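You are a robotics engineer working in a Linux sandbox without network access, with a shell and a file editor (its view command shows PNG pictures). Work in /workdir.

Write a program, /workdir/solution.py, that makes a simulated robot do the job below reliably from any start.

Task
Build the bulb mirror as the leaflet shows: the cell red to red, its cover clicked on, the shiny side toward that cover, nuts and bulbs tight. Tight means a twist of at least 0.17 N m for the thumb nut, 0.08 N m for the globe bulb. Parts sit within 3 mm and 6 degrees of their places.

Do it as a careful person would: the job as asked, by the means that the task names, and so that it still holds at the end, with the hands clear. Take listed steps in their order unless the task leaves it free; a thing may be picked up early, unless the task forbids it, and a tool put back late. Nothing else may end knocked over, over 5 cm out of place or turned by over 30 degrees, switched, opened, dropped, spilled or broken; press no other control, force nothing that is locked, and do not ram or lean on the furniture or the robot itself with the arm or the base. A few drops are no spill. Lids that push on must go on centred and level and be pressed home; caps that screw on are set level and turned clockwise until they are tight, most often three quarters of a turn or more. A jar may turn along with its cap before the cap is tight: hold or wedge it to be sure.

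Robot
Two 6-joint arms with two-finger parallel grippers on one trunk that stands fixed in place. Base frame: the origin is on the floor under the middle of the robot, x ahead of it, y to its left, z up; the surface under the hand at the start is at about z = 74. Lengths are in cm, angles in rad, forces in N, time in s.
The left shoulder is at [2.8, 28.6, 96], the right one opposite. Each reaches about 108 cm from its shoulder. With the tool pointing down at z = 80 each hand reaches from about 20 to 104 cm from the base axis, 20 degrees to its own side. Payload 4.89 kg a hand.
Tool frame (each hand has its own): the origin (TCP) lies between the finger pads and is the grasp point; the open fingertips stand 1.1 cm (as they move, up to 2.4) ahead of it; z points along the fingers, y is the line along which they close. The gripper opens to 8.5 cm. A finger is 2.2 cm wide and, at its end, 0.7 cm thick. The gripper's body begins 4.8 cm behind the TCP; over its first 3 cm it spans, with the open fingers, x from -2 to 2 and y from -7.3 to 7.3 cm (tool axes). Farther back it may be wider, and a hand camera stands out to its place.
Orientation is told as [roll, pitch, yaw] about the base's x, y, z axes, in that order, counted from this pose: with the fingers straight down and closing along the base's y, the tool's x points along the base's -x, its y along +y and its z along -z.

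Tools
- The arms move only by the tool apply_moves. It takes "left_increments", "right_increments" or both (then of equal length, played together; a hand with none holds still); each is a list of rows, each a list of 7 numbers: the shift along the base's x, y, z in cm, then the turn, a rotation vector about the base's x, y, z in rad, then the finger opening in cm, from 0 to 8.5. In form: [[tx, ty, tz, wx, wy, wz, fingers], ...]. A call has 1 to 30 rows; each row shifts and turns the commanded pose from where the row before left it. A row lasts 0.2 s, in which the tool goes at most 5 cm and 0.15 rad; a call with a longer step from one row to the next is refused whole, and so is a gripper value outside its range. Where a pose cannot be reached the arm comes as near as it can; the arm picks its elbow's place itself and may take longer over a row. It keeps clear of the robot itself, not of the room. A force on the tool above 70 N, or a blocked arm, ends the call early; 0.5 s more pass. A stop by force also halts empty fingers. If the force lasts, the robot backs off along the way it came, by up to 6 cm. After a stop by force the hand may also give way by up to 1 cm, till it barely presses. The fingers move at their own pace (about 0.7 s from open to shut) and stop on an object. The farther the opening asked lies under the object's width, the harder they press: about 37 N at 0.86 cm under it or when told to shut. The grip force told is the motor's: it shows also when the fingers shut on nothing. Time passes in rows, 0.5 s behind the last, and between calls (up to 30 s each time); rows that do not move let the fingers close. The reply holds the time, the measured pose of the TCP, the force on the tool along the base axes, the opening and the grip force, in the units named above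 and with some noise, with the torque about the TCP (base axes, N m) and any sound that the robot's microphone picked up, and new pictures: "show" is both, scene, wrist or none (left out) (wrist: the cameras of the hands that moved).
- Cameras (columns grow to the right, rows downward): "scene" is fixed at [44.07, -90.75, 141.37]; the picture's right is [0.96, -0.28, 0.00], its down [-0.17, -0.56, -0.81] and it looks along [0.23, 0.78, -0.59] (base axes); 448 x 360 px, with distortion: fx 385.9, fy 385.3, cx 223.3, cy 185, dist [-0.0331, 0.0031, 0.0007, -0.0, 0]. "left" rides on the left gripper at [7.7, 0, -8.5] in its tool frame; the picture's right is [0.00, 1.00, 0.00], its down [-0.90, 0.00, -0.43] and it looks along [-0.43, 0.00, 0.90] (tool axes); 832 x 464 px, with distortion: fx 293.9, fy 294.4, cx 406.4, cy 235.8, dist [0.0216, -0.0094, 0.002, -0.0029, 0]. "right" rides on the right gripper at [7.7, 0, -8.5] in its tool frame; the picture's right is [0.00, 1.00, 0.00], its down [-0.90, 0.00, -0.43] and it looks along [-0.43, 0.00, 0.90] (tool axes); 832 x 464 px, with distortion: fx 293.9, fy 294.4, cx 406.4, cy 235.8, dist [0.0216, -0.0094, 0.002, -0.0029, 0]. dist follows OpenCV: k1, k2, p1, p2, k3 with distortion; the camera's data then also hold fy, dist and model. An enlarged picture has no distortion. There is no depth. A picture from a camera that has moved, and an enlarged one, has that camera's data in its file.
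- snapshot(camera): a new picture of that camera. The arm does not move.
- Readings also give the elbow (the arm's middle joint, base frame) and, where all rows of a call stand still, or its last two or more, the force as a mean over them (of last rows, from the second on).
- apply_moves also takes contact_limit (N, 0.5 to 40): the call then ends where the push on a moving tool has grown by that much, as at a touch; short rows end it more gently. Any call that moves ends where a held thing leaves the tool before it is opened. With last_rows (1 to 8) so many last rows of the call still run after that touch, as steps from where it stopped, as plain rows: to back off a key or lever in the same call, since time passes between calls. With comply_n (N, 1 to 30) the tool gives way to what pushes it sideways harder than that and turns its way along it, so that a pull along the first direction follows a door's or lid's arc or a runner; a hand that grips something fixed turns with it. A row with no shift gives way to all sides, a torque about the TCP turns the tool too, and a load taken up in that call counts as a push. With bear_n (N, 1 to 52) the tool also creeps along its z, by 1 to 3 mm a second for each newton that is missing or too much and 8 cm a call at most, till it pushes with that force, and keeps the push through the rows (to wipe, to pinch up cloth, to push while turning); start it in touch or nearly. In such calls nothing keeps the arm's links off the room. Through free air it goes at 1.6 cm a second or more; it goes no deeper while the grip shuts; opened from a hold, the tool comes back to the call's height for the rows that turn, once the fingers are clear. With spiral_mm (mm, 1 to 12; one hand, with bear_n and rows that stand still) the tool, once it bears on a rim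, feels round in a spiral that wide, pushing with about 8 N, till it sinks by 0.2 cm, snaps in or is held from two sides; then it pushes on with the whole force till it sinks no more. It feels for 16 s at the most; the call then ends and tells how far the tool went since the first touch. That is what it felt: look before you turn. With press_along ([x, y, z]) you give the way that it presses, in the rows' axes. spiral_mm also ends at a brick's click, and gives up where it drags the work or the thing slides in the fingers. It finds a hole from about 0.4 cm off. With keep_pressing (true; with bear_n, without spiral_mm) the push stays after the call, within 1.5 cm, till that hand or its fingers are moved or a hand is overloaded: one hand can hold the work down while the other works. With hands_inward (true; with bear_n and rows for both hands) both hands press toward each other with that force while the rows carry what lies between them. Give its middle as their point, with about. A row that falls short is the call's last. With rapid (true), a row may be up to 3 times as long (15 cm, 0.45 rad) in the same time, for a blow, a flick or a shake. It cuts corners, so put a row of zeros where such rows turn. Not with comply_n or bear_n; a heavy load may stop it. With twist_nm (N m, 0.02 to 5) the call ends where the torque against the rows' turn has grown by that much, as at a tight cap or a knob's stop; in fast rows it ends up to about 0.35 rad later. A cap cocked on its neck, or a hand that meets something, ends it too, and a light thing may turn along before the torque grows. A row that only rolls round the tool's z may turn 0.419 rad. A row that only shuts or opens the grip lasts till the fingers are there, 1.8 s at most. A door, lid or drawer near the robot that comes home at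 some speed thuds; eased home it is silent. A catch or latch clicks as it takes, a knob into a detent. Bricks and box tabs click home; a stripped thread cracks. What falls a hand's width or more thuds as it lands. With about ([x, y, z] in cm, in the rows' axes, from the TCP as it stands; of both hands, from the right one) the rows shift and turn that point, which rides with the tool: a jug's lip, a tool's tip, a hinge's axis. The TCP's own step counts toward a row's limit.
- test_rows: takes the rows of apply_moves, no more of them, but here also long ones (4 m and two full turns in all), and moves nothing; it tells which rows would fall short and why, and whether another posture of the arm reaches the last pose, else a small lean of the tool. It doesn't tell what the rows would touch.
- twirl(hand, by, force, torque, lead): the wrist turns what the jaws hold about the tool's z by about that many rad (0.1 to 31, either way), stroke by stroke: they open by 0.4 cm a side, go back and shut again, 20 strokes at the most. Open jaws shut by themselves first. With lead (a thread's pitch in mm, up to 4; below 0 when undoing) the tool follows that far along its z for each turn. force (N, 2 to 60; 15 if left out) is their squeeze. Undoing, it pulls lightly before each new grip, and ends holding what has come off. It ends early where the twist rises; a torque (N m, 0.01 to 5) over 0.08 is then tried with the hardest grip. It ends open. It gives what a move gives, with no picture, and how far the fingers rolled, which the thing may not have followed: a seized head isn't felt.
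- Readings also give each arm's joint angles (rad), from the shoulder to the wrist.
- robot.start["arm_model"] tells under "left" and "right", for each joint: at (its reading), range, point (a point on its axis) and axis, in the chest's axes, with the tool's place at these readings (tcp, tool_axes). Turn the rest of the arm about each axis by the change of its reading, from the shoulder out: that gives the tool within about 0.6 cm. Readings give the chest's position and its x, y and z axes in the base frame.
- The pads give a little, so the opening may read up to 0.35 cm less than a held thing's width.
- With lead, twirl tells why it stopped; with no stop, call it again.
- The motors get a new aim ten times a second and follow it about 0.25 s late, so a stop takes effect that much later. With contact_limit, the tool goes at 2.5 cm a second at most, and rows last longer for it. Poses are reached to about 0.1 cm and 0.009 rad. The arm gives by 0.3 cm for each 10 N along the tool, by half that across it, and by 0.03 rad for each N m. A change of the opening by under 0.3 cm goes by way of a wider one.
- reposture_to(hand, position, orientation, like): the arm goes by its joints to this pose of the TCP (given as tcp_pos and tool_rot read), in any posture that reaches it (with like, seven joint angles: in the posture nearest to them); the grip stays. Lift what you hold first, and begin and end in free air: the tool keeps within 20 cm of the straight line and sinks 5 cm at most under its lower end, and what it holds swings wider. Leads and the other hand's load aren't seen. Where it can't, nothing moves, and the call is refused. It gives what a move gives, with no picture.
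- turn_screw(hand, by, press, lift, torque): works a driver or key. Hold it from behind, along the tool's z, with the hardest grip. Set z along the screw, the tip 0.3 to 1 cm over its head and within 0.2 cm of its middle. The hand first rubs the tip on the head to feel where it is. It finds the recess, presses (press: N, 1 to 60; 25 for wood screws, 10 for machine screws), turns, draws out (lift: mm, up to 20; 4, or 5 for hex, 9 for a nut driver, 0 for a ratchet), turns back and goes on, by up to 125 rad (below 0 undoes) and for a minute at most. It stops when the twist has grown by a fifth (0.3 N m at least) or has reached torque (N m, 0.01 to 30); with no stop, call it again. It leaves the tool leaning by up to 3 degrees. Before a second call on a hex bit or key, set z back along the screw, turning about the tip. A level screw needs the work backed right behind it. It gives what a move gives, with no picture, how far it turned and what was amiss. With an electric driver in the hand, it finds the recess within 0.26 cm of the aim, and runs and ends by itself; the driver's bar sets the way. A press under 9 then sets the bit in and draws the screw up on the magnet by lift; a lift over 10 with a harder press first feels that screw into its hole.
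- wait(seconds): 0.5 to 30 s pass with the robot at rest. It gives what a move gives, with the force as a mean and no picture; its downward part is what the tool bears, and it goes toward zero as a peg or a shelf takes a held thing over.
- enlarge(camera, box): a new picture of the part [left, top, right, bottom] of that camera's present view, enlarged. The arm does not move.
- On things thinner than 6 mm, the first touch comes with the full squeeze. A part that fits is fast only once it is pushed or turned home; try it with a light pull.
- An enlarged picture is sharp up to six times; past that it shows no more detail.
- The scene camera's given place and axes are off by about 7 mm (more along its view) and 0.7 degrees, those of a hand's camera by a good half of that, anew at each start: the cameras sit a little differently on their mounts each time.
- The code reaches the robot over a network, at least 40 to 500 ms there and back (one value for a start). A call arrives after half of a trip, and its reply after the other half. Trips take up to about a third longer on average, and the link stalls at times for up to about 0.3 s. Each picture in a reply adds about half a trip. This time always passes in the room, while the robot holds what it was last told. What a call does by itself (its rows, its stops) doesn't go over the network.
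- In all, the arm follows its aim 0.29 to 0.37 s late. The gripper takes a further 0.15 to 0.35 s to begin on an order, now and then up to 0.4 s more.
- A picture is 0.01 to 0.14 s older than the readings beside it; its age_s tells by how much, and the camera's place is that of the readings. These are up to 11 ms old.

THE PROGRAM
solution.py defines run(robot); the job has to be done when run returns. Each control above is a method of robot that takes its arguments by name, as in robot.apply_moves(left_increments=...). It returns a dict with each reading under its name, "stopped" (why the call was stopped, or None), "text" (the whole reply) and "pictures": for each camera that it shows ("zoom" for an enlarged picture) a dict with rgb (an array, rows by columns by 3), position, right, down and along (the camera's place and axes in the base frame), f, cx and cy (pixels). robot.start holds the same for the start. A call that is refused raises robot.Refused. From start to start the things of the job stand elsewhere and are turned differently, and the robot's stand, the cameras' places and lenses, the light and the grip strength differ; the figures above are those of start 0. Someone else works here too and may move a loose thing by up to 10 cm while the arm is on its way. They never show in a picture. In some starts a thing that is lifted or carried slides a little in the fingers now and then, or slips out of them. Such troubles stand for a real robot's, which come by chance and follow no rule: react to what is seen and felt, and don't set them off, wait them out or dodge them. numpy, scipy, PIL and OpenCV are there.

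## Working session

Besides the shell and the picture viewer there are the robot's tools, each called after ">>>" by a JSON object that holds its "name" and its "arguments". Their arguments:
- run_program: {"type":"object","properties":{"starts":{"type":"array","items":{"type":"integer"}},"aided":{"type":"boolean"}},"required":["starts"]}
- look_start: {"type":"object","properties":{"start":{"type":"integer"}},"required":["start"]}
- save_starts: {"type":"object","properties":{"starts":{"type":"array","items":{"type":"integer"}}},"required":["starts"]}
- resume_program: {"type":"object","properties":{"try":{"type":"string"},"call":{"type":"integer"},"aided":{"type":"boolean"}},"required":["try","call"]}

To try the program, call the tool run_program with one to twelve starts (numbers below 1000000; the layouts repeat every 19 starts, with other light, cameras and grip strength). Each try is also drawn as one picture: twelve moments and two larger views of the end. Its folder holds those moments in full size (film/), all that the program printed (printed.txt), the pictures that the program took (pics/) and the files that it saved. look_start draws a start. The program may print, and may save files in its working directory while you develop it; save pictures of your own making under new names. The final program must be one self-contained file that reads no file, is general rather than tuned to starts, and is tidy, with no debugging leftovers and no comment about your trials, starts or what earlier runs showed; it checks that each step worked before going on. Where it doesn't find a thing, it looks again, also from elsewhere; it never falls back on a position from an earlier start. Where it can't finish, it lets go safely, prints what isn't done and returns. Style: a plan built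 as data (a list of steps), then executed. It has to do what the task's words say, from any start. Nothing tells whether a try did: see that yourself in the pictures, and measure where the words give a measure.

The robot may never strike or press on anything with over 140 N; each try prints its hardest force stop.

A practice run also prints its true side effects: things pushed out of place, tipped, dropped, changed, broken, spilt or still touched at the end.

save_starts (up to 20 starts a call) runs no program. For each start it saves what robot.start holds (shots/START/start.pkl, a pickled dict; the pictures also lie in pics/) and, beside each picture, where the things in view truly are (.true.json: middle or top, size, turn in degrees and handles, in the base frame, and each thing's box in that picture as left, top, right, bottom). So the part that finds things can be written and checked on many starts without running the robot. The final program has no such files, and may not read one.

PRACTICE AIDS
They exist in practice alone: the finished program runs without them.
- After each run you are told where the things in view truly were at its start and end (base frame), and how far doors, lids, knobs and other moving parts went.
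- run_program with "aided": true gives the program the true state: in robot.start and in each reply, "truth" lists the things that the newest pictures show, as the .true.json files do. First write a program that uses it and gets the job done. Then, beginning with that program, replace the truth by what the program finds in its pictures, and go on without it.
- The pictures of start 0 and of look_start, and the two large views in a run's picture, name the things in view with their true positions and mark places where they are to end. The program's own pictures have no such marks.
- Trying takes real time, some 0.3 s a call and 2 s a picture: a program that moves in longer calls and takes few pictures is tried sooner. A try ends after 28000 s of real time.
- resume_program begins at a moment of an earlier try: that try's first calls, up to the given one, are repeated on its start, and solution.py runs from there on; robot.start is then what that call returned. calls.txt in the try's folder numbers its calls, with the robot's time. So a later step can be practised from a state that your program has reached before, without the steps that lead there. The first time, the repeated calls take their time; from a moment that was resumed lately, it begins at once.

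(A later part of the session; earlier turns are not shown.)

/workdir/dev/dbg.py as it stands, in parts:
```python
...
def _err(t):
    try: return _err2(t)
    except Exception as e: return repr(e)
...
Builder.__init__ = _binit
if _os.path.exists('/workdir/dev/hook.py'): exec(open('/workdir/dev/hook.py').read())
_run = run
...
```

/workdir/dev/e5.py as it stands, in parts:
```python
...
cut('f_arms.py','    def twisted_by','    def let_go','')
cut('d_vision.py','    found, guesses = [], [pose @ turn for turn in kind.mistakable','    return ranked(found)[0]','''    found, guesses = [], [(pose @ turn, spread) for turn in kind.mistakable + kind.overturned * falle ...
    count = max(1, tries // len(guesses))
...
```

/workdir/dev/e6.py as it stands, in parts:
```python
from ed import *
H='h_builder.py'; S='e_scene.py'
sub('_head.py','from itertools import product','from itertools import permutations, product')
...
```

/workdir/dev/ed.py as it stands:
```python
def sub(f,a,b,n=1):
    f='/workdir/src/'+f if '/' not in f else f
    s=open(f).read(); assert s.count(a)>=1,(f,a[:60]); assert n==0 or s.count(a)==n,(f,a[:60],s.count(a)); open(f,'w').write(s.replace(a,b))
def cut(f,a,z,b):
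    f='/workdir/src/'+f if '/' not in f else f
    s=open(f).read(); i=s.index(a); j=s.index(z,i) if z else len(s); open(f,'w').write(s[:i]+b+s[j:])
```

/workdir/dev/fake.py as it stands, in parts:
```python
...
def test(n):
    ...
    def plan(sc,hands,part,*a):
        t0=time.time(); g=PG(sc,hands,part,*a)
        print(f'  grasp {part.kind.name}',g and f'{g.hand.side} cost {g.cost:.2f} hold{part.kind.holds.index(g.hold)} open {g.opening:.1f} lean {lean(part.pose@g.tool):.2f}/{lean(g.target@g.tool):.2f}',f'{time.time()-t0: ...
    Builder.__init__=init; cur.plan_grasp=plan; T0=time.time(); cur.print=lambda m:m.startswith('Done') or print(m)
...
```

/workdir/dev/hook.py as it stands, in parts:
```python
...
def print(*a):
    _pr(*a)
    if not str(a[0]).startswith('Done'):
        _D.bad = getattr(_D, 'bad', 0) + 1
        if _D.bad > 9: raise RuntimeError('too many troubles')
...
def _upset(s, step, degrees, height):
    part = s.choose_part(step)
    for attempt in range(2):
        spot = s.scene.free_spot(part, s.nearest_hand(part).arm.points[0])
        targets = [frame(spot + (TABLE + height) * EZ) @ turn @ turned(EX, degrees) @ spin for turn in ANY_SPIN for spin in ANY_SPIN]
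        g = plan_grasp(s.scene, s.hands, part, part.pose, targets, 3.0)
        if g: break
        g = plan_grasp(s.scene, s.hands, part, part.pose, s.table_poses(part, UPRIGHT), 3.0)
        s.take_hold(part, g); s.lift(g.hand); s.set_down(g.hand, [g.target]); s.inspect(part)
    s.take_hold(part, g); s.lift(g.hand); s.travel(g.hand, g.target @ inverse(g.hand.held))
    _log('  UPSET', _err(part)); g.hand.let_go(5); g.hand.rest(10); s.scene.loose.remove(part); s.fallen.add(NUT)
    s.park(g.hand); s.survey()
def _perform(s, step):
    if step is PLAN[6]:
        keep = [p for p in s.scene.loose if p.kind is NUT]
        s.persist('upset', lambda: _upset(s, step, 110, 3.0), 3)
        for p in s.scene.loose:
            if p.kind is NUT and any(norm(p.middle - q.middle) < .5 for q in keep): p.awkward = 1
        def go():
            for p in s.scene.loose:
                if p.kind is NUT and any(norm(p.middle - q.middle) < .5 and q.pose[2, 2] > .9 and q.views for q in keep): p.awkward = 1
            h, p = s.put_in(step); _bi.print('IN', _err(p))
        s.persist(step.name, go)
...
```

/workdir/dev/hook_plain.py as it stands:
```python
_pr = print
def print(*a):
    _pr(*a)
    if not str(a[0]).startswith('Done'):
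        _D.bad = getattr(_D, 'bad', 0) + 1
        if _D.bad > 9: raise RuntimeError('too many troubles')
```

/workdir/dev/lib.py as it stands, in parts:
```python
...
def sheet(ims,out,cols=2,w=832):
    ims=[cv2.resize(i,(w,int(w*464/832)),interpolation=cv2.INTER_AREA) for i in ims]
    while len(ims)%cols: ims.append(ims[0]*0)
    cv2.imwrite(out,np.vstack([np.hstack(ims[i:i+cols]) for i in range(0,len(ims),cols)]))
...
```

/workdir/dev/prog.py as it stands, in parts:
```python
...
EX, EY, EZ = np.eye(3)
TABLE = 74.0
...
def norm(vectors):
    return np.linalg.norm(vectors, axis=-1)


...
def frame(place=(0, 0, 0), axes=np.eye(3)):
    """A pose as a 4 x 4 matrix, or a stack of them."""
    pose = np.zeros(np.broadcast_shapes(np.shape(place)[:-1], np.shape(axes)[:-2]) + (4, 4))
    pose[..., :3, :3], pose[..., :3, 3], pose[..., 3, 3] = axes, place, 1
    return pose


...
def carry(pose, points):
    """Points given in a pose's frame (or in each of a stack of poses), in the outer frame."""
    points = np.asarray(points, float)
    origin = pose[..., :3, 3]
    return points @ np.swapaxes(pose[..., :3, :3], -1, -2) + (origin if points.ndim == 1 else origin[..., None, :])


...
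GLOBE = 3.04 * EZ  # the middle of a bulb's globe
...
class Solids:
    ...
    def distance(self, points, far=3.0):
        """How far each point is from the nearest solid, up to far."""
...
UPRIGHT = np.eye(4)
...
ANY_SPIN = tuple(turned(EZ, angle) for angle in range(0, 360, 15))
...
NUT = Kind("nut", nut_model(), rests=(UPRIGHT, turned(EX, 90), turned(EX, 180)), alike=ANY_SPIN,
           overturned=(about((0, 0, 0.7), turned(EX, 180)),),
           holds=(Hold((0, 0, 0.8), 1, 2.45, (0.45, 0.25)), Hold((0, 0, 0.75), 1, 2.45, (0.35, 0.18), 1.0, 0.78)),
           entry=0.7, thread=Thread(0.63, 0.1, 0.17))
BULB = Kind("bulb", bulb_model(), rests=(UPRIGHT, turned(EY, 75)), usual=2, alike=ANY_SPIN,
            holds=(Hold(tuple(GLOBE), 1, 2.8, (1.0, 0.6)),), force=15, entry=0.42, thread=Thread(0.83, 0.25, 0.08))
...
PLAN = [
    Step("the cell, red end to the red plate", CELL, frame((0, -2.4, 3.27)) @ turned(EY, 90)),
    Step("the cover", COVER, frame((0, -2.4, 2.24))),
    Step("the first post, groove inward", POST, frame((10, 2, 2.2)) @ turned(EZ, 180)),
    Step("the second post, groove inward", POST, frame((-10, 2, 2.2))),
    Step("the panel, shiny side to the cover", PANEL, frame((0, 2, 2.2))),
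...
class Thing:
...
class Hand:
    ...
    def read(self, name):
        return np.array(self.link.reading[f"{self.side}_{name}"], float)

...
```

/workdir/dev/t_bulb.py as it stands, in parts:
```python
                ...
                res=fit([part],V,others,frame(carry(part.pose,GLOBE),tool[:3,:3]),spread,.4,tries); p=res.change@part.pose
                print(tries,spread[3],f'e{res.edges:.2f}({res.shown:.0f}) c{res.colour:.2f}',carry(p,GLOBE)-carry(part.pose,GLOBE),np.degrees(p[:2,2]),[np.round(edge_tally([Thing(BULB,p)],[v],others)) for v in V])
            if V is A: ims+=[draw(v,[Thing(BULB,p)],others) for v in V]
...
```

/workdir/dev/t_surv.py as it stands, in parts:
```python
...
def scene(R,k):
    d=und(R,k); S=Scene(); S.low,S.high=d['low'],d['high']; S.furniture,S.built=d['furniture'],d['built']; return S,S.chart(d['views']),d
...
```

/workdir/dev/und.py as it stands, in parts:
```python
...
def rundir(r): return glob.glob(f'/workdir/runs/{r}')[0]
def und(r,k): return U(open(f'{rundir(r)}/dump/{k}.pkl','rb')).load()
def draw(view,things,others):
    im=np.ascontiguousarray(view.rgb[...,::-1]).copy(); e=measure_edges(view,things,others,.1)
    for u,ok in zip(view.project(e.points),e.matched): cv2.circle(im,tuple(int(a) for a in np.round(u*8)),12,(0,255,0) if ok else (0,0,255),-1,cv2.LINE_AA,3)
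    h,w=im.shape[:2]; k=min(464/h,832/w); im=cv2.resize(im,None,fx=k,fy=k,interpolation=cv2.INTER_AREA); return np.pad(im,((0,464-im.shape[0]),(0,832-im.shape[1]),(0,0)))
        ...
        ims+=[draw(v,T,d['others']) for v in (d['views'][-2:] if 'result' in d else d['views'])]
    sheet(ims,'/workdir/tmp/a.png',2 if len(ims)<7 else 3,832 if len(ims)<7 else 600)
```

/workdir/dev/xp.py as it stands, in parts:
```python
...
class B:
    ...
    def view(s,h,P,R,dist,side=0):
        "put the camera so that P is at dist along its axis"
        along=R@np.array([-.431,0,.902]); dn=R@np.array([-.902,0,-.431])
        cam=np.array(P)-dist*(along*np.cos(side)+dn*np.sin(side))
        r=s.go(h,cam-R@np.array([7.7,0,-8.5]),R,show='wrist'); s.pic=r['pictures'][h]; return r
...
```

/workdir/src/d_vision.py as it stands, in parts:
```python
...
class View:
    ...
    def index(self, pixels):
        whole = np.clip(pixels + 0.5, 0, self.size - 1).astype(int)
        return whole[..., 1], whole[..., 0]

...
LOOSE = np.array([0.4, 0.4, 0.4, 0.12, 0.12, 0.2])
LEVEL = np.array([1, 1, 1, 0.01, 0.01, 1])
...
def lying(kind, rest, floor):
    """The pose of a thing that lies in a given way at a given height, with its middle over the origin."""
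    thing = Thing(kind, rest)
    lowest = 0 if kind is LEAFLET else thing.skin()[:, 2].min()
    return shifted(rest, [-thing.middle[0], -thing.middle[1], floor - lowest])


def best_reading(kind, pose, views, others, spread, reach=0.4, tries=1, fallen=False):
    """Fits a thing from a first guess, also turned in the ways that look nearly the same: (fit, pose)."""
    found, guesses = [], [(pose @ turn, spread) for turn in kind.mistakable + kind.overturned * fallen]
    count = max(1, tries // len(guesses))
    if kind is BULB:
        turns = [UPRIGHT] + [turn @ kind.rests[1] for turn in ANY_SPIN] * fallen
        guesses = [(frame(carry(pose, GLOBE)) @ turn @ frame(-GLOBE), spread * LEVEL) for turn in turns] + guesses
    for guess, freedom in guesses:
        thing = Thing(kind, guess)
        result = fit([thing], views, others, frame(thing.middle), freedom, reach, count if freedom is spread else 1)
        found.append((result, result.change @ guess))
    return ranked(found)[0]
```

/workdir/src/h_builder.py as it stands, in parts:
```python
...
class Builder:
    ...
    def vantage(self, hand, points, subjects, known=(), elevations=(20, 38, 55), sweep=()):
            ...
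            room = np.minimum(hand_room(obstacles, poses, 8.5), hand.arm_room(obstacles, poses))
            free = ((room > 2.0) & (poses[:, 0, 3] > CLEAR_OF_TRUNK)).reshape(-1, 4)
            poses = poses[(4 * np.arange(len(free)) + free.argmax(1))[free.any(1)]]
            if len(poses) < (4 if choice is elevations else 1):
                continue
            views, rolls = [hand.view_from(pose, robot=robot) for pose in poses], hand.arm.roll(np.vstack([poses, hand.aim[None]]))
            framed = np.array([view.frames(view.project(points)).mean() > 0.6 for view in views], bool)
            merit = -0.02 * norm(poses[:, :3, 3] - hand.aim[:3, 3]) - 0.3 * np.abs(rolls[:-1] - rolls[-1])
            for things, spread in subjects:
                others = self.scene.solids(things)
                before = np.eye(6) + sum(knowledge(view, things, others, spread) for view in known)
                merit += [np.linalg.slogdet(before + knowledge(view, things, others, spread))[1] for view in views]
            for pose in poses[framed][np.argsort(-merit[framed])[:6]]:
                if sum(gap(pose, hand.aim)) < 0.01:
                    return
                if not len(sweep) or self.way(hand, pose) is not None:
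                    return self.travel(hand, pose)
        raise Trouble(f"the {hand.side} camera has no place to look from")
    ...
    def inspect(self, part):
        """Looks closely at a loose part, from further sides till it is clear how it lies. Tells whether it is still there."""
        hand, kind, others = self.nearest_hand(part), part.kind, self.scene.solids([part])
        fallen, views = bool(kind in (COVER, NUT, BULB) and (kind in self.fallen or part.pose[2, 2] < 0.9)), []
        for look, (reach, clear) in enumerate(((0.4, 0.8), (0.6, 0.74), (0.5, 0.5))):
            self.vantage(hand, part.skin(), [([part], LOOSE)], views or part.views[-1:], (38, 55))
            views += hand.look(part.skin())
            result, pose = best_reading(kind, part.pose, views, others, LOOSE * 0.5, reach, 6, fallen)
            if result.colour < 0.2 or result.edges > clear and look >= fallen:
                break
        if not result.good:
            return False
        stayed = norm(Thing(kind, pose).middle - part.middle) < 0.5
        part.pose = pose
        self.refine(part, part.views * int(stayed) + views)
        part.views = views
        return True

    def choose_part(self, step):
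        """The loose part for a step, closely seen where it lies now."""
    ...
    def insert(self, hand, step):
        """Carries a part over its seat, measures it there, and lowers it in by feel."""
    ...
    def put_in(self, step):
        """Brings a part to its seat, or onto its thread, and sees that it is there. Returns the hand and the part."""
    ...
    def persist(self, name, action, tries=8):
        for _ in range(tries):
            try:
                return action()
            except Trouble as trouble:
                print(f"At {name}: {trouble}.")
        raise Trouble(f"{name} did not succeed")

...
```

```bash
cd /workdir; for s in 2 7 13 20; do echo == $s; grep -E "^###|SURVEY|GRASP.*(left|right)|^     nut|UPSET|FIT[0-9]+ nut.*inspect" runs/022_start$s/log.txt | cut -c1-150 | awk '/UPSET/{p=1} p' | head -17; done
```

```text
== 2
  UPSET at [ 50.56 -47.58  76.81] yaw 63.8 tilt 110.0 TRUE d[ 0.04 -0.02 -0.11] yaw 26.0 tilt 111
  SURVEY38 22s
     nut at [ 68.68 -12.19  74.88] yaw -0.3 tilt 16.8 TRUE d[ 0.02 -0.01  0.02] yaw 70.0 tilt 20
     nut at [ 51.   -48.16  74.7 ] yaw 0.5 tilt 19.3 TRUE d[-0.1   0.26  0.5 ] yaw 46.0 tilt 90
  FIT39 nut 1v e0.37(59) c0.94 moved 0.14/12.6 at [ 51.04 -48.1   74.56] yaw 0.7 tilt 6.8 TRUE d[-0.14  0.2   0.64] yaw 46.0 tilt 90 inspect>best_read
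  FIT40 nut 1v e0.40(75) c0.94 moved 0.10/13.2 at [ 51.03 -48.08  74.85] yaw -3.2 tilt 171.4 TRUE d[-0.13  0.18  0.35] yaw 46.0 tilt 90 inspect>best_r
  FIT41 nut 2v e0.36(117) c0.79 moved 0.24/10.5 at [ 51.13 -48.07  74.5 ] yaw 2.7 tilt 10.3 TRUE d[-0.23  0.17  0.7 ] yaw 46.0 tilt 90 inspect>best_re
  FIT42 nut 2v e0.36(153) c0.79 moved 0.21/11.5 at [ 51.19 -48.04  74.77] yaw 3.4 tilt 169.8 TRUE d[-0.29  0.14  0.43] yaw 46.0 tilt 90 inspect>best_r
  FIT43 nut 3v e0.37(172) c0.80 moved 0.32/18.9 at [ 51.1  -48.1   74.41] yaw 9.4 tilt 19.6 TRUE d[-0.2   0.2   0.79] yaw 46.0 tilt 90 inspect>best_re
  FIT44 nut 3v e0.34(227) c0.78 moved 0.17/15.5 at [ 51.15 -48.05  74.77] yaw 7.1 tilt 166.0 TRUE d[-0.25  0.15  0.43] yaw 46.0 tilt 90 inspect>best_r
### The nut is looked for anew.
  SURVEY45 39s
     nut at [ 68.67 -12.17  74.81] yaw -0.1 tilt 15.8 TRUE d[ 0.03 -0.03  0.09] yaw 70.0 tilt 20
     nut at [ 50.99 -47.98  74.74] yaw -0.5 tilt 16.8 TRUE d[-0.09  0.08  0.46] yaw 46.0 tilt 90
  FIT46 nut 1v e0.92(50) c0.83 moved 0.15/3.6 at [ 68.57 -12.08  74.77] yaw 0.1 tilt 19.4 TRUE d[ 0.13 -0.12  0.13] yaw 70.0 tilt 20 inspect>best_read
  FIT47 nut 1v e0.70(67) c0.94 moved 0.18/3.5 at [ 68.61 -11.96  74.98] yaw 0.1 tilt 160.7 TRUE d[ 0.09 -0.24 -0.08] yaw 70.0 tilt 20 inspect>best_rea
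  FIT48 nut 2v e0.96(101) c0.97 moved 0.18/4.1 at [ 68.61 -12.05  74.7 ] yaw 0.2 tilt 19.9 TRUE d[ 0.09 -0.15  0.2 ] yaw 70.0 tilt 20 inspect>best_rea
== 7
  UPSET at [73.75 20.5  76.67] yaw -104.1 tilt 109.9 TRUE d[-0.05  0.1   0.03] yaw -135.0 tilt 110
  SURVEY46 35s
     nut at [ 61.09 -26.58  75.14] yaw 0.0 tilt 5.6 TRUE d[ 0.11 -0.02  0.06] yaw -149.0 tilt 3
     nut at [74.06 20.16 74.64] yaw 1.1 tilt 16.3 TRUE d[-0.06  0.04  0.56] yaw -135.0 tilt 90
  FIT47 nut 1v e0.45(64) c0.94 moved 0.16/10.2 at [73.92 20.15 74.58] yaw 4.9 tilt 11.4 TRUE d[0.08 0.05 0.62] yaw -135.0 tilt 90 inspect>best_reading
  FIT48 nut 1v e0.47(75) c0.94 moved 0.17/11.2 at [73.99 20.03 74.8 ] yaw 4.3 tilt 170.9 TRUE d[0.01 0.17 0.4 ] yaw -135.0 tilt 90 inspect>best_readin
  FIT49 nut 2v e0.45(121) c0.74 moved 0.70/12.8 at [73.66 20.61 74.97] yaw 5.9 tilt 12.5 TRUE d[ 0.34 -0.41  0.23] yaw -135.0 tilt 90 inspect>best_rea
  FIT50 nut 2v e0.41(149) c0.85 moved 0.37/2.4 at [73.87 20.35 74.97] yaw 1.3 tilt 161.3 TRUE d[ 0.13 -0.15  0.23] yaw -135.0 tilt 90 inspect>best_rea
  FIT51 nut 3v e0.45(181) c0.74 moved 0.71/3.9 at [73.66 20.68 74.9 ] yaw 2.9 tilt 15.2 TRUE d[ 0.34 -0.48  0.3 ] yaw -135.0 tilt 90 inspect>best_read
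  FIT52 nut 3v e0.35(225) c0.78 moved 0.16/14.3 at [73.93 20.18 74.88] yaw -0.5 tilt 177.8 TRUE d[0.07 0.02 0.32] yaw -135.0 tilt 90 inspect>best_read
### The nut is looked for anew.
  SURVEY53 26s
     nut at [ 61.12 -26.63  75.12] yaw 0.0 tilt 4.5 TRUE d[0.08 0.03 0.08] yaw -149.0 tilt 3
     nut at [74.07 20.11 74.78] yaw -0.6 tilt 7.3 TRUE d[-0.07  0.09  0.42] yaw -135.0 tilt 90
  FIT54 nut 1v e0.37(59) c0.50 moved 0.34/5.5 at [74.3  19.93 74.65] yaw -0.2 tilt 2.5 TRUE d[-0.3   0.27  0.55] yaw -135.0 tilt 90 inspect>best_readi
  FIT55 nut 1v e0.43(74) c0.67 moved 0.23/8.1 at [73.87 20.21 74.84] yaw 0.9 tilt 168.2 TRUE d[ 0.13 -0.01  0.36] yaw -135.0 tilt 90 inspect>best_read
  FIT56 nut 2v e0.30(117) c0.80 moved 0.16/8.4 at [74.18 20.16 74.89] yaw -2.2 tilt 12.5 TRUE d[-0.18  0.04  0.31] yaw -135.0 tilt 90 inspect>best_rea
== 13
  UPSET at [47.76  3.43 76.93] yaw -129.6 tilt 110.0 TRUE d[-0.06  0.07  0.07] yaw -122.0 tilt 108
  SURVEY38 28s
     nut at [ 81.07 -29.23  74.6 ] yaw -0.1 tilt 3.2 TRUE d[-0.17 -0.17 -0.  ] yaw -132.0 tilt 0
     nut at [48.94  4.16 74.03] yaw 0.1 tilt 7.2 TRUE d[-0.14 -0.16  1.17] yaw -136.0 tilt 90
  FIT39 nut 1v e0.46(65) c0.94 moved 0.54/9.3 at [48.67  4.39 74.42] yaw -1.7 tilt 14.5 TRUE d[ 0.13 -0.39  0.78] yaw -136.0 tilt 90 inspect>best_read
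  FIT40 nut 1v e0.33(72) c0.72 moved 0.21/10.4 at [48.99  4.18 74.36] yaw 2.1 tilt 170.2 TRUE d[-0.19 -0.18  0.84] yaw -136.0 tilt 90 inspect>best_rea
  FIT41 nut 2v e0.38(124) c0.85 moved 0.67/10.4 at [48.74  4.25 74.66] yaw -2.4 tilt 14.2 TRUE d[ 0.06 -0.25  0.54] yaw -136.0 tilt 90 inspect>best_re
  FIT42 nut 2v e0.29(149) c0.91 moved 0.58/15.1 at [48.77  4.11 74.71] yaw 0.8 tilt 172.1 TRUE d[ 0.03 -0.11  0.49] yaw -136.0 tilt 90 inspect>best_re
  FIT43 nut 3v e0.39(176) c0.82 moved 0.64/8.7 at [48.7   4.27 74.62] yaw -1.9 tilt 10.8 TRUE d[ 0.1  -0.27  0.58] yaw -136.0 tilt 90 inspect>best_rea
  FIT44 nut 3v e0.31(223) c0.90 moved 0.55/16.2 at [48.74  4.13 74.67] yaw 1.9 tilt 170.4 TRUE d[ 0.06 -0.13  0.53] yaw -136.0 tilt 90 inspect>best_re
### The nut is looked for anew.
  SURVEY45 24s
     nut at [ 80.99 -29.22  74.7 ] yaw -0.0 tilt 1.6 TRUE d[-0.09 -0.18 -0.1 ] yaw -132.0 tilt 0
     nut at [48.86  4.22 74.28] yaw 1.1 tilt 11.2 TRUE d[-0.06 -0.22  0.92] yaw -136.0 tilt 90
  FIT46 nut 1v e0.39(58) c0.83 moved 0.38/8.7 at [48.77  3.92 74.54] yaw -1.8 tilt 13.5 TRUE d[0.03 0.08 0.66] yaw -136.0 tilt 90 inspect>best_reading
  FIT47 nut 1v e0.53(71) c0.83 moved 0.30/14.0 at [48.65  4.43 74.47] yaw 5.3 tilt 164.7 TRUE d[ 0.15 -0.43  0.73] yaw -136.0 tilt 90 inspect>best_rea
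  FIT48 nut 2v e0.40(122) c0.91 moved 0.46/3.8 at [48.91  3.94 74.64] yaw 1.9 tilt 9.7 TRUE d[-0.11  0.06  0.56] yaw -136.0 tilt 90 inspect>best_readi
== 20
  UPSET at [ 67.49 -47.76  76.93] yaw 126.4 tilt 109.8 TRUE d[-0.09 -0.04 -0.13] yaw -106.0 tilt 109
  SURVEY38 25s
     nut at [ 53.69 -36.45  74.62] yaw -0.1 tilt 3.8 TRUE d[-0.09 -0.05 -0.02] yaw -124.0 tilt 0
     nut at [ 67.69 -47.74  74.85] yaw 0.3 tilt 6.4 TRUE d[ 0.11 -0.06  0.35] yaw -105.0 tilt 90
  FIT39 nut 1v e0.34(62) c0.94 moved 0.23/10.1 at [ 67.64 -47.77  74.63] yaw 1.6 tilt 15.7 TRUE d[ 0.16 -0.03  0.57] yaw -105.0 tilt 90 inspect>best_r
  FIT40 nut 1v e0.25(73) c0.91 moved 0.20/7.3 at [ 67.77 -47.6   74.84] yaw 2.4 tilt 168.2 TRUE d[ 0.03 -0.2   0.36] yaw -105.0 tilt 90 inspect>best_r
  FIT41 nut 2v e0.40(116) c0.97 moved 0.22/31.2 at [ 67.79 -47.82  75.05] yaw 2.7 tilt 26.2 TRUE d[0.01 0.02 0.15] yaw -105.0 tilt 90 inspect>best_rea
  FIT42 nut 2v e0.29(153) c0.97 moved 0.57/6.5 at [ 67.77 -47.9   75.53] yaw 0.2 tilt 179.7 TRUE d[ 0.03  0.1  -0.33] yaw -105.0 tilt 90 inspect>best_
  FIT43 nut 3v e0.38(190) c0.98 moved 0.15/12.1 at [ 67.55 -47.84  74.82] yaw -2.8 tilt 14.4 TRUE d[0.25 0.04 0.38] yaw -105.0 tilt 90 inspect>best_re
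  FIT44 nut 3v e0.27(229) c0.98 moved 0.42/21.5 at [ 67.81 -47.93  75.34] yaw 2.1 tilt 164.7 TRUE d[-0.01  0.13 -0.14] yaw -105.0 tilt 90 inspect>best
### The nut is looked for anew.
  SURVEY45 28s
     nut at [ 53.6  -36.46  74.59] yaw 0.0 tilt 1.7 TRUE d[ 0.   -0.04  0.01] yaw -124.0 tilt 0
     nut at [ 67.71 -47.7   75.01] yaw 2.7 tilt 21.9 TRUE d[ 0.09 -0.1   0.19] yaw -105.0 tilt 90
  FIT46 nut 1v e0.87(59) c0.94 moved 0.04/1.4 at [ 53.6  -36.47  74.56] yaw 0.0 tilt 0.4 TRUE d[ 0.   -0.03  0.04] yaw -124.0 tilt 0 inspect>best_read
  FIT47 nut 1v e0.59(77) c0.94 moved 0.11/1.7 at [ 53.6  -36.46  74.83] yaw 0.1 tilt 179.2 TRUE d[-0.   -0.04 -0.23] yaw -124.0 tilt 0 inspect>best_re
  FIT48 nut 2v e0.96(118) c0.97 moved 0.10/1.4 at [ 53.6  -36.55  74.61] yaw 0.0 tilt 0.3 TRUE d[ 0.    0.05 -0.01] yaw -124.0 tilt 0 inspect>best_rea
```

```bash
cd /workdir && cat > tmp/e.py <<'EOF'
import sys; sys.path.insert(0,'/workdir/dev')
from ed import *
cut('d_vision.py','def best_reading(','    for guess, freedom in guesses:','''def level_poses(kind, pose, others, fallen):
    """How else a small round part might stand or lie at about the same place."""
    if kind is BULB:
        turns = [UPRIGHT] + [turn @ kind.rests[1] for turn in ANY_SPIN] * fallen
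        return [frame(carry(pose, GLOBE)) @ turn @ frame(-GLOBE) for turn in turns]
    if kind is NUT and fallen:
        place, heights = Thing(kind, pose).middle * [1, 1, 0], TABLE + np.arange(0, 6, 0.1)
        floor = heights[(others.distance(place + (heights[:, None] + 0.05) * EZ) > 0).argmax()]
        rests = [kind.rests[0], kind.rests[2]] + [turn @ kind.rests[1] for turn in ANY_SPIN]
        return [frame(place) @ lying(kind, rest, floor) for rest in rests]
    return []


def best_reading(kind, pose, views, others, spread, reach=0.4, tries=1, fallen=False):
    """Fits a thing from a first guess, also turned in the ways that look nearly the same: (fit, pose)."""
    found, guesses = [], [(pose @ turn, spread) for turn in kind.mistakable + kind.overturned * fallen]
    count = max(1, tries // len(guesses))
    guesses = [(guess, spread * LEVEL) for guess in level_poses(kind, pose, others, fallen)] + guesses
''')
sub('h_builder.py','LOOSE * 0.5, reach, 6, fallen)','LOOSE * 0.5, reach, 6, fallen or look == 2)')
EOF
python tmp/e.py; cat > dev/t_edge.py <<'EOF'
from und import *
import re
ims=[]
for s in (2,7,13,20):
    R=f'022_start{s}'; L=open(rundir(R)+'/log.txt').read(); L=L[L.index('UPSET'):]
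    rows=re.findall(r'FIT(\d+) nut (\d)v .*? at \[([^\]]*)\] yaw \S+ tilt (\S+) TRUE d\[([^\]]*)\] yaw (\S+) tilt (\d+) inspect>best',L)
    rows=[r for r in rows if float(r[3])<90 and r[6]=='90'][:6]
    for k,nv,at,_,dd,yw,tl in rows:
        d=und(R,int(k)); true=np.array(at.split(),float)+np.array(dd.split(),float); t0=time.time()
        res,p=best_reading(NUT,d['things'][0].pose,d['views'],d['others'],LOOSE*.5,d['reach'],6,True)
        print(s,k,nv,f'e{res.edges:.2f}({res.shown:.0f}) c{res.colour:.2f}',true-carry(p,[0,0,.63]),'axis',p[:3,2],np.degrees(np.arctan2(p[1,2],p[0,2])).round(),'true yaw',yw,f'{time.time()-t0:.1f}s')
    ims+=[draw(v,[Thing(NUT,p)],d['others']) for v in d['views'][:3]]
sheet(ims,'/workdir/tmp/a.png',3,600)
EOF
cd dev; export OMP_NUM_THREADS=1 OPENBLAS_NUM_THREADS=1; python t_edge.py
```

```text
2 39 1 e0.87(57) c0.94 [-0.07  0.09  0.12] axis [-0.71  0.7  -0.  ] 135.0 true yaw 46.0 1.6s
2 41 2 e0.87(128) c0.91 [-0.03  0.03  0.06] axis [-0.73  0.68 -0.  ] 137.0 true yaw 46.0 2.9s
2 43 3 e0.82(200) c0.90 [-0.01  0.02  0.05] axis [-0.73  0.68  0.  ] 137.0 true yaw 46.0 4.5s
7 47 1 e0.89(58) c0.94 [-0.12  0.14  0.19] axis [-0.69  0.73 -0.  ] 133.0 true yaw -135.0 1.5s
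7 49 2 e0.81(97) c0.85 [-0.01 -0.02  0.05] axis [-0.67  0.74  0.  ] 132.0 true yaw -135.0 3.0s
7 51 3 e0.69(116) c0.90 [-0.04  0.    0.05] axis [-0.69  0.72  0.  ] 134.0 true yaw -135.0 4.3s
7 54 1 e0.78(48) c0.94 [0.03 0.01 0.11] axis [-0.7   0.71  0.  ] 135.0 true yaw -135.0 1.5s
7 56 2 e0.76(116) c0.97 [-0.07 -0.08  0.03] axis [-0.72  0.69  0.  ] 136.0 true yaw -135.0 2.7s
7 58 3 e0.89(149) c0.94 [-0.06 -0.05  0.03] axis [-0.69  0.72  0.  ] 134.0 true yaw -135.0 4.1s
13 39 1 e0.79(74) c0.94 [-0.07 -0.13  0.08] axis [-0.67  0.75 -0.  ] 132.0 true yaw -136.0 1.5s
13 41 2 e0.85(141) c0.97 [-0.09 -0.04  0.01] axis [-0.69  0.73 -0.  ] 133.0 true yaw -136.0 2.7s
13 43 3 e0.88(209) c0.98 [-0.08 -0.04  0.01] axis [-0.69  0.73 -0.  ] 133.0 true yaw -136.0 4.1s
13 46 1 e0.92(73) c0.72 [-0.14 -0.08  0.02] axis [-0.71  0.7  -0.  ] 135.0 true yaw -136.0 1.5s
13 48 2 e0.91(132) c0.85 [-0.07 -0.05  0.06] axis [-0.71  0.71 -0.  ] 135.0 true yaw -136.0 2.8s
13 50 3 e0.92(191) c0.90 [-0.08 -0.05  0.05] axis [-0.71  0.71  0.  ] 135.0 true yaw -136.0 3.8s
20 39 1 e0.81(60) c0.94 [-0.11 -0.02  0.12] axis [-0.96  0.27 -0.  ] 164.0 true yaw -105.0 1.4s
20 41 2 e0.92(115) c0.92 [-0.04  0.04  0.06] axis [-0.97  0.26 -0.  ] 165.0 true yaw -105.0 2.0s
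20 43 3 e0.93(171) c0.95 [-0.03  0.04  0.06] axis [-0.97  0.26 -0.  ] 165.0 true yaw -105.0 3.1s
```

View /workdir/tmp/a.png

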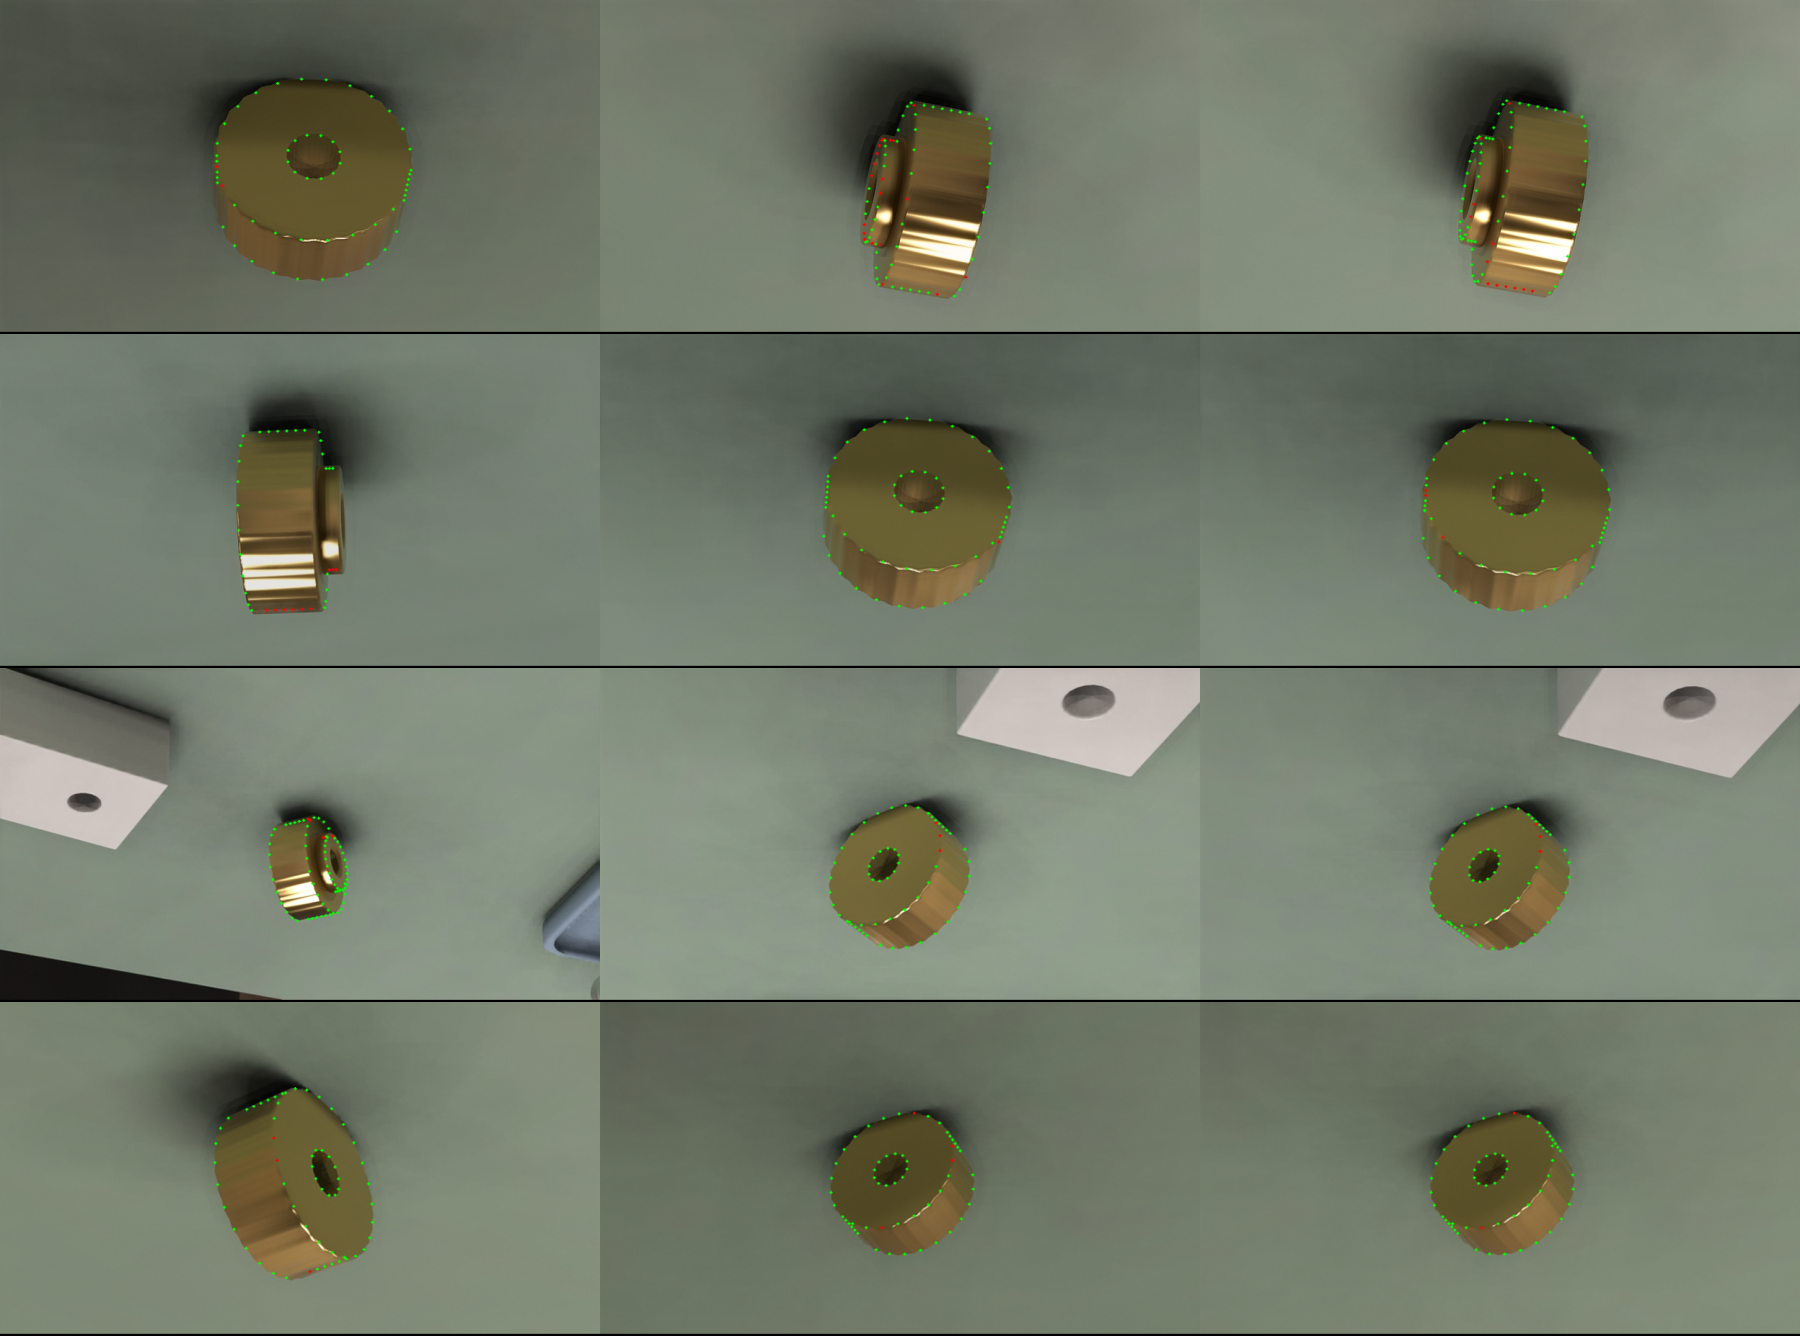

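```bash
cd /workdir && cat > tmp/e.py <<'EOF'
import sys; sys.path.insert(0,'/workdir/dev')
from ed import *
sub('h_builder.py','''            for things, spread in subjects:
''','''            merit -= [3 * sum(norm(view.eye - old.eye) < 4 for old in known) for view in views]
            for things, spread in subjects:
''')
EOF
python tmp/e.py; python - <<'EOF'
s=open('/workdir/dev/hook_flip.py').read()
s=s[:s.index('def _perform')]+'''_fp2 = Builder.find_parts
def _fparts(s, atlas):
    _fp2(s, atlas)
    for p in s.scene.loose:
        if p.kind is NUT and any(norm(p.middle - q) < .7 for q in getattr(s, 'other_nut', [])): p.awkward = 1
Builder.find_parts = _fparts
def _perform(s, step):
    if step is PLAN[6]:
        first = s.choose_part(step); s.other_nut = [p.middle for p in s.scene.loose if p.kind is NUT and p is not first]
        s.persist('upset', lambda: _upset(s, step, 110, 3.0), 3)
        if _START in (7, 13, 20): s.persist('upset', lambda: _upset(s, step, 172, 2.3), 3)
        def go():
            h, p = s.put_in(step); _bi.print('IN', _err(p))
        s.persist(step.name, go)
Builder.perform = _perform
'''
s=s.replace("part = s.choose_part(step)\n    for attempt","part = s.choose_part(step)\n    for attempt")
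open('/workdir/dev/hook_flip.py','w').write(s)
EOF
cat dev/hook_plain.py dev/hook_flip.py > dev/hook.py; python dev/build.py dbg
```

```text
2262 lines
```

>>> {"name": "run_program", "arguments": {"starts": [2,7,13,20], "aided": true}}

```text
start 2: the program ran to its end; ended at 362 s after 113 calls; force stops 0; side effects: none; picture: runs/023_start2/film.png
truly, at the start (base frame, cm): mirror foot middle [60.5, 7.0, 82.2], turned -90.0 degrees; grooved post middle [62.9, 44.7, 80.0], turned 176.0 degrees; grooved post middle [62.0, 30.7, 80.0], turned 176.0 degrees; mirror panel middle [69.8, 37.3, 79.9], turned -94.0 degrees; light bar middle [50.7, 35.5, 76.7], turned -90.0 degrees; battery cell middle [53.0, -17.8, 75.4], turned -96.0 degrees; battery cover middle [46.7, -3.6, 75.2], turned -29.0 degrees; thumb nut middle [68.7, -12.2, 74.9], turned 70.0 degrees; thumb nut middle [61.8, -7.5, 74.6], turned 84.0 degrees; globe bulb middle [51.2, 8.9, 76.2], turned -116.0 degrees; globe bulb middle [67.7, -20.7, 76.7], turned -86.0 degrees; globe bulb middle [68.8, -1.3, 76.2], turned -175.0 degrees; frame tray middle [60.7, 37.8, 75.7], turned -94.0 degrees; bulb tray middle [59.0, -24.4, 75.0], turned -96.0 degrees; mirror leaflet middle [84.7, 4.8, 87.3], turned -90.0 degrees
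truly, at the end (base frame, cm): mirror foot middle [60.5, 7.0, 82.2], turned -90.0 degrees; grooved post middle [62.9, 44.7, 80.0], turned 176.0 degrees; grooved post middle [62.0, 30.7, 80.0], turned 176.0 degrees; mirror panel middle [69.8, 37.3, 79.9], turned -94.0 degrees; light bar middle [50.7, 35.5, 76.7], turned -90.0 degrees; battery cell middle [53.0, -17.8, 75.4], turned -96.0 degrees; battery cover middle [46.7, -3.6, 75.2], turned -29.0 degrees; thumb nut middle [68.7, -12.2, 74.9], turned 70.0 degrees; thumb nut middle [62.5, -3.0, 90.2], turned -123.0 degrees; globe bulb middle [51.2, 8.9, 76.2], turned -116.0 degrees; globe bulb middle [67.7, -20.7, 76.7], turned -86.0 degrees; globe bulb middle [68.8, -1.3, 76.2], turned -175.0 degrees; frame tray middle [60.7, 37.8, 75.7], turned -94.0 degrees; bulb tray middle [59.0, -24.4, 75.0], turned -96.0 degrees
IN at [62.47 -3.05 90.28] yaw 44.9 tilt 0.8 TRUE d[ 0.03  0.05 -0.08] yaw -123.0 tilt 0
calls 113 robot 362s real 593s cpu 160s built 1

start 7: the program ran to its end; ended at 883 s after 250 calls; force stops 0; side effects: none; picture: runs/023_start7/film.png
truly, at the start (base frame, cm): mirror foot middle [61.3, 14.1, 82.2], turned -58.0 degrees; grooved post middle [71.0, 49.8, 80.0], turned -173.0 degrees; grooved post middle [72.8, 35.9, 80.0], turned -173.0 degrees; mirror panel middle [79.2, 43.8, 79.9], turned -83.0 degrees; light bar middle [73.8, 57.6, 75.6], turned 180.0 degrees; battery cell middle [61.9, -10.0, 75.4], turned -90.0 degrees; battery cover middle [52.7, -11.3, 75.2], turned 65.0 degrees; thumb nut middle [81.6, 13.5, 74.6], turned 56.0 degrees; thumb nut middle [61.2, -26.6, 75.2], turned -149.0 degrees; globe bulb middle [94.0, -18.1, 76.2], turned 3.0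 degrees; globe bulb middle [79.2, 7.7, 76.2], turned -61.0 degrees; globe bulb middle [76.0, -31.1, 76.2], turned -2.0 degrees; bulb tray middle [68.5, -16.0, 75.0], turned -90.0 degrees; frame tray middle [70.1, 42.6, 75.7], turned -83.0 degrees
truly, at the end (base frame, cm): mirror foot middle [61.3, 14.1, 82.2], turned -57.0 degrees; grooved post middle [71.0, 49.8, 80.0], turned -173.0 degrees; grooved post middle [72.8, 35.9, 80.0], turned -173.0 degrees; mirror panel middle [79.2, 43.8, 79.9], turned -83.0 degrees; light bar middle [73.8, 57.6, 75.6], turned 180.0 degrees; battery cell middle [61.9, -10.0, 75.4], turned -90.0 degrees; battery cover middle [52.7, -11.3, 75.2], turned 65.0 degrees; thumb nut middle [74.0, 21.1, 74.6], turned 72.0 degrees; thumb nut middle [68.4, 6.8, 90.2], turned -132.0 degrees; globe bulb middle [94.0, -18.1, 76.2], turned 3.0 degrees; globe bulb middle [79.2, 7.7, 76.2], turned -61.0 degrees; globe bulb middle [76.0, -31.1, 76.2], turned -2.0 degrees; frame tray middle [70.1, 42.6, 75.7], turned -83.0 degrees
[206] At the first nut: there is no free way for the right hand.
[211] At the first nut: there is no free way for the right hand.
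IN at [68.33  6.75 90.26] yaw 16.9 tilt 0.7 TRUE d[ 0.07  0.05 -0.06] yaw -132.0 tilt 0
calls 250 robot 882s real 1288s cpu 419s built 1

start 13: the program ran to its end; ended at 686 s after 181 calls; force stops 0; side effects: mi nut1 is still touched; picture: runs/023_start13/film.png
truly, at the start (base frame, cm): mirror foot middle [65.3, 11.1, 82.2], turned 86.0 degrees; grooved post middle [60.7, 49.1, 80.0], turned -174.0 degrees; grooved post middle [62.0, 35.2, 80.0], turned -174.0 degrees; mirror panel middle [68.7, 42.8, 79.9], turned -84.0 degrees; light bar middle [52.2, 20.0, 76.1], turned -100.0 degrees; battery cell middle [52.1, -9.4, 75.4], turned -88.0 degrees; battery cover middle [54.8, -37.3, 75.2], turned 169.0 degrees; thumb nut middle [49.7, 0.9, 74.6], turned -9.0 degrees; thumb nut middle [80.9, -29.4, 74.6], turned -132.0 degrees; globe bulb middle [43.3, -23.9, 76.2], turned -171.0 degrees; globe bulb middle [52.3, -17.4, 76.7], turned 84.0 degrees; globe bulb middle [47.7, -6.6, 75.8], turned -83.0 degrees; bulb tray middle [59.0, -15.1, 75.0], turned -88.0 degrees; frame tray middle [59.5, 42.0, 75.7], turned -84.0 degrees; mirror leaflet middle [85.8, 8.4, 87.3], turned -91.0 degrees
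truly, at the end (base frame, cm): mirror foot middle [65.3, 11.1, 82.2], turned 86.0 degrees; grooved post middle [60.7, 49.1, 80.0], turned -174.0 degrees; grooved post middle [62.0, 35.2, 80.0], turned -174.0 degrees; mirror panel middle [68.7, 42.8, 79.9], turned -84.0 degrees; light bar middle [52.2, 20.0, 76.1], turned -100.0 degrees; battery cell middle [52.1, -9.4, 75.4], turned -88.0 degrees; battery cover middle [54.8, -37.3, 75.2], turned 169.0 degrees; thumb nut middle [84.7, 37.4, 75.2], turned -155.0 degrees; thumb nut middle [80.9, -29.5, 77.7], turned -130.0 degrees; globe bulb middle [43.3, -23.9, 76.2], turned -171.0 degrees; globe bulb middle [52.3, -17.4, 76.7], turned 84.0 degrees; globe bulb middle [47.7, -6.6, 75.8], turned -83.0 degrees; bulb tray middle [59.0, -15.1, 75.0], turned -88.0 degrees; mirror leaflet middle [85.8, 8.4, 87.3], turned -91.0 degrees
[148] The nut is 0.55 cm and 1 degrees off its seat.
[161] The nut cannot go in as it lies; it is set down elsewhere first.
[162] At the first nut: the nut is not in the fingers any more.
[175] At the first nut: there is no free way for the left hand.
[176] At the first nut: there is no free way for the left hand.
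[177] At the first nut: there is no free way for the left hand.
[178] At the first nut: there is no free way for the left hand.
[179] At the first nut: there is no free way for the left hand.
[180] At the first nut: there is no free way for the left hand.
[181] At the first nut: there is no free way for the left hand.
:
  File "solution.py", line 2259, in run
    try: _run(robot)
         ~~~~^^^^^^^
  File "solution.py", line 2157, in run
    builder.perform(step)
    ~~~~~~~~~~~~~~~^^^^^^
  File "<string>", line 33, in _perform
  File "solution.py", line 2119, in persist
    print(f"At {name}: {trouble}.")
    ~~~~~^^^^^^^^^^^^^^^^^^^^^^^^^^
  File "<string>", line 6, in print
RuntimeError: too many troubles

calls 181 robot 686s real 1312s cpu 551s built 1

start 20: the program ran to its end; ended at 652 s after 205 calls; force stops 0; side effects: none; picture: runs/023_start20/film.png
truly, at the start (base frame, cm): mirror foot middle [64.8, 2.1, 82.2], turned -154.0 degrees; grooved post middle [71.8, 34.3, 80.0], turned -177.0 degrees; grooved post middle [72.5, 20.3, 80.0], turned -177.0 degrees; mirror panel middle [79.5, 27.6, 79.9], turned -87.0 degrees; light bar middle [59.8, 27.1, 76.7], turned -63.0 degrees; battery cell middle [63.2, -18.2, 75.4], turned -85.0 degrees; battery cover middle [52.6, -22.0, 75.2], turned 111.0 degrees; thumb nut middle [53.6, -36.5, 74.6], turned -124.0 degrees; thumb nut middle [60.4, -26.6, 75.1], turned -99.0 degrees; globe bulb middle [59.7, -36.4, 77.1], turned -20.0 degrees; globe bulb middle [75.2, -13.6, 76.7], turned -4.0 degrees; globe bulb middle [81.6, 0.1, 76.2], turned -92.0 degrees; frame tray middle [70.3, 27.2, 75.7], turned -87.0 degrees; bulb tray middle [70.3, -23.6, 75.0], turned -85.0 degrees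; mirror leaflet middle [95.8, -2.2, 87.3], turned -87.0 degrees
truly, at the end (base frame, cm): mirror foot middle [64.8, 2.1, 82.2], turned -154.0 degrees; grooved post middle [71.8, 34.3, 80.0], turned -177.0 degrees; grooved post middle [72.5, 20.3, 80.0], turned -177.0 degrees; mirror panel middle [79.5, 27.6, 79.9], turned -87.0 degrees; light bar middle [59.8, 27.1, 76.7], turned -63.0 degrees; battery cell middle [63.2, -18.2, 75.4], turned -85.0 degrees; battery cover middle [52.6, -22.0, 75.2], turned 111.0 degrees; thumb nut middle [53.6, -36.5, 74.6], turned -124.0 degrees; thumb nut middle [72.2, -48.0, 75.2], turned -1.0 degrees; globe bulb middle [59.7, -36.4, 77.1], turned -20.0 degrees; globe bulb middle [75.2, -13.6, 76.7], turned -4.0 degrees; globe bulb middle [81.6, 0.1, 76.2], turned -92.0 degrees; bulb tray middle [70.3, -23.6, 75.0], turned -85.0 degrees; frame tray middle [70.3, 27.2, 75.7], turned -87.0 degrees
[153] The nut is looked for anew.
[160] One view is left out: there is no free way for the right hand.
[163] One view is left out: there is no free way for the left hand.
[178] The nut cannot go in as it lies; it is set down elsewhere first.
[195] At the first nut: the right arm was stopped on its way.
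[197] At the first nut: the right arm was stopped on its way.
[199] At the first nut: the right arm was stopped on its way.
[201] At the first nut: the right arm was stopped on its way.
[203] At the first nut: the right arm was stopped on its way.
[205] At the first nut: the right arm was stopped on its way.
:
  File "solution.py", line 2259, in run
    try: _run(robot)
         ~~~~^^^^^^^
  File "solution.py", line 2157, in run
    builder.perform(step)
    ~~~~~~~~~~~~~~~^^^^^^
  File "<string>", line 33, in _perform
  File "solution.py", line 2119, in persist
    print(f"At {name}: {trouble}.")
    ~~~~~^^^^^^^^^^^^^^^^^^^^^^^^^^
  File "<string>", line 6, in print
RuntimeError: too many troubles

calls 205 robot 652s real 1079s cpu 352s built 1
```

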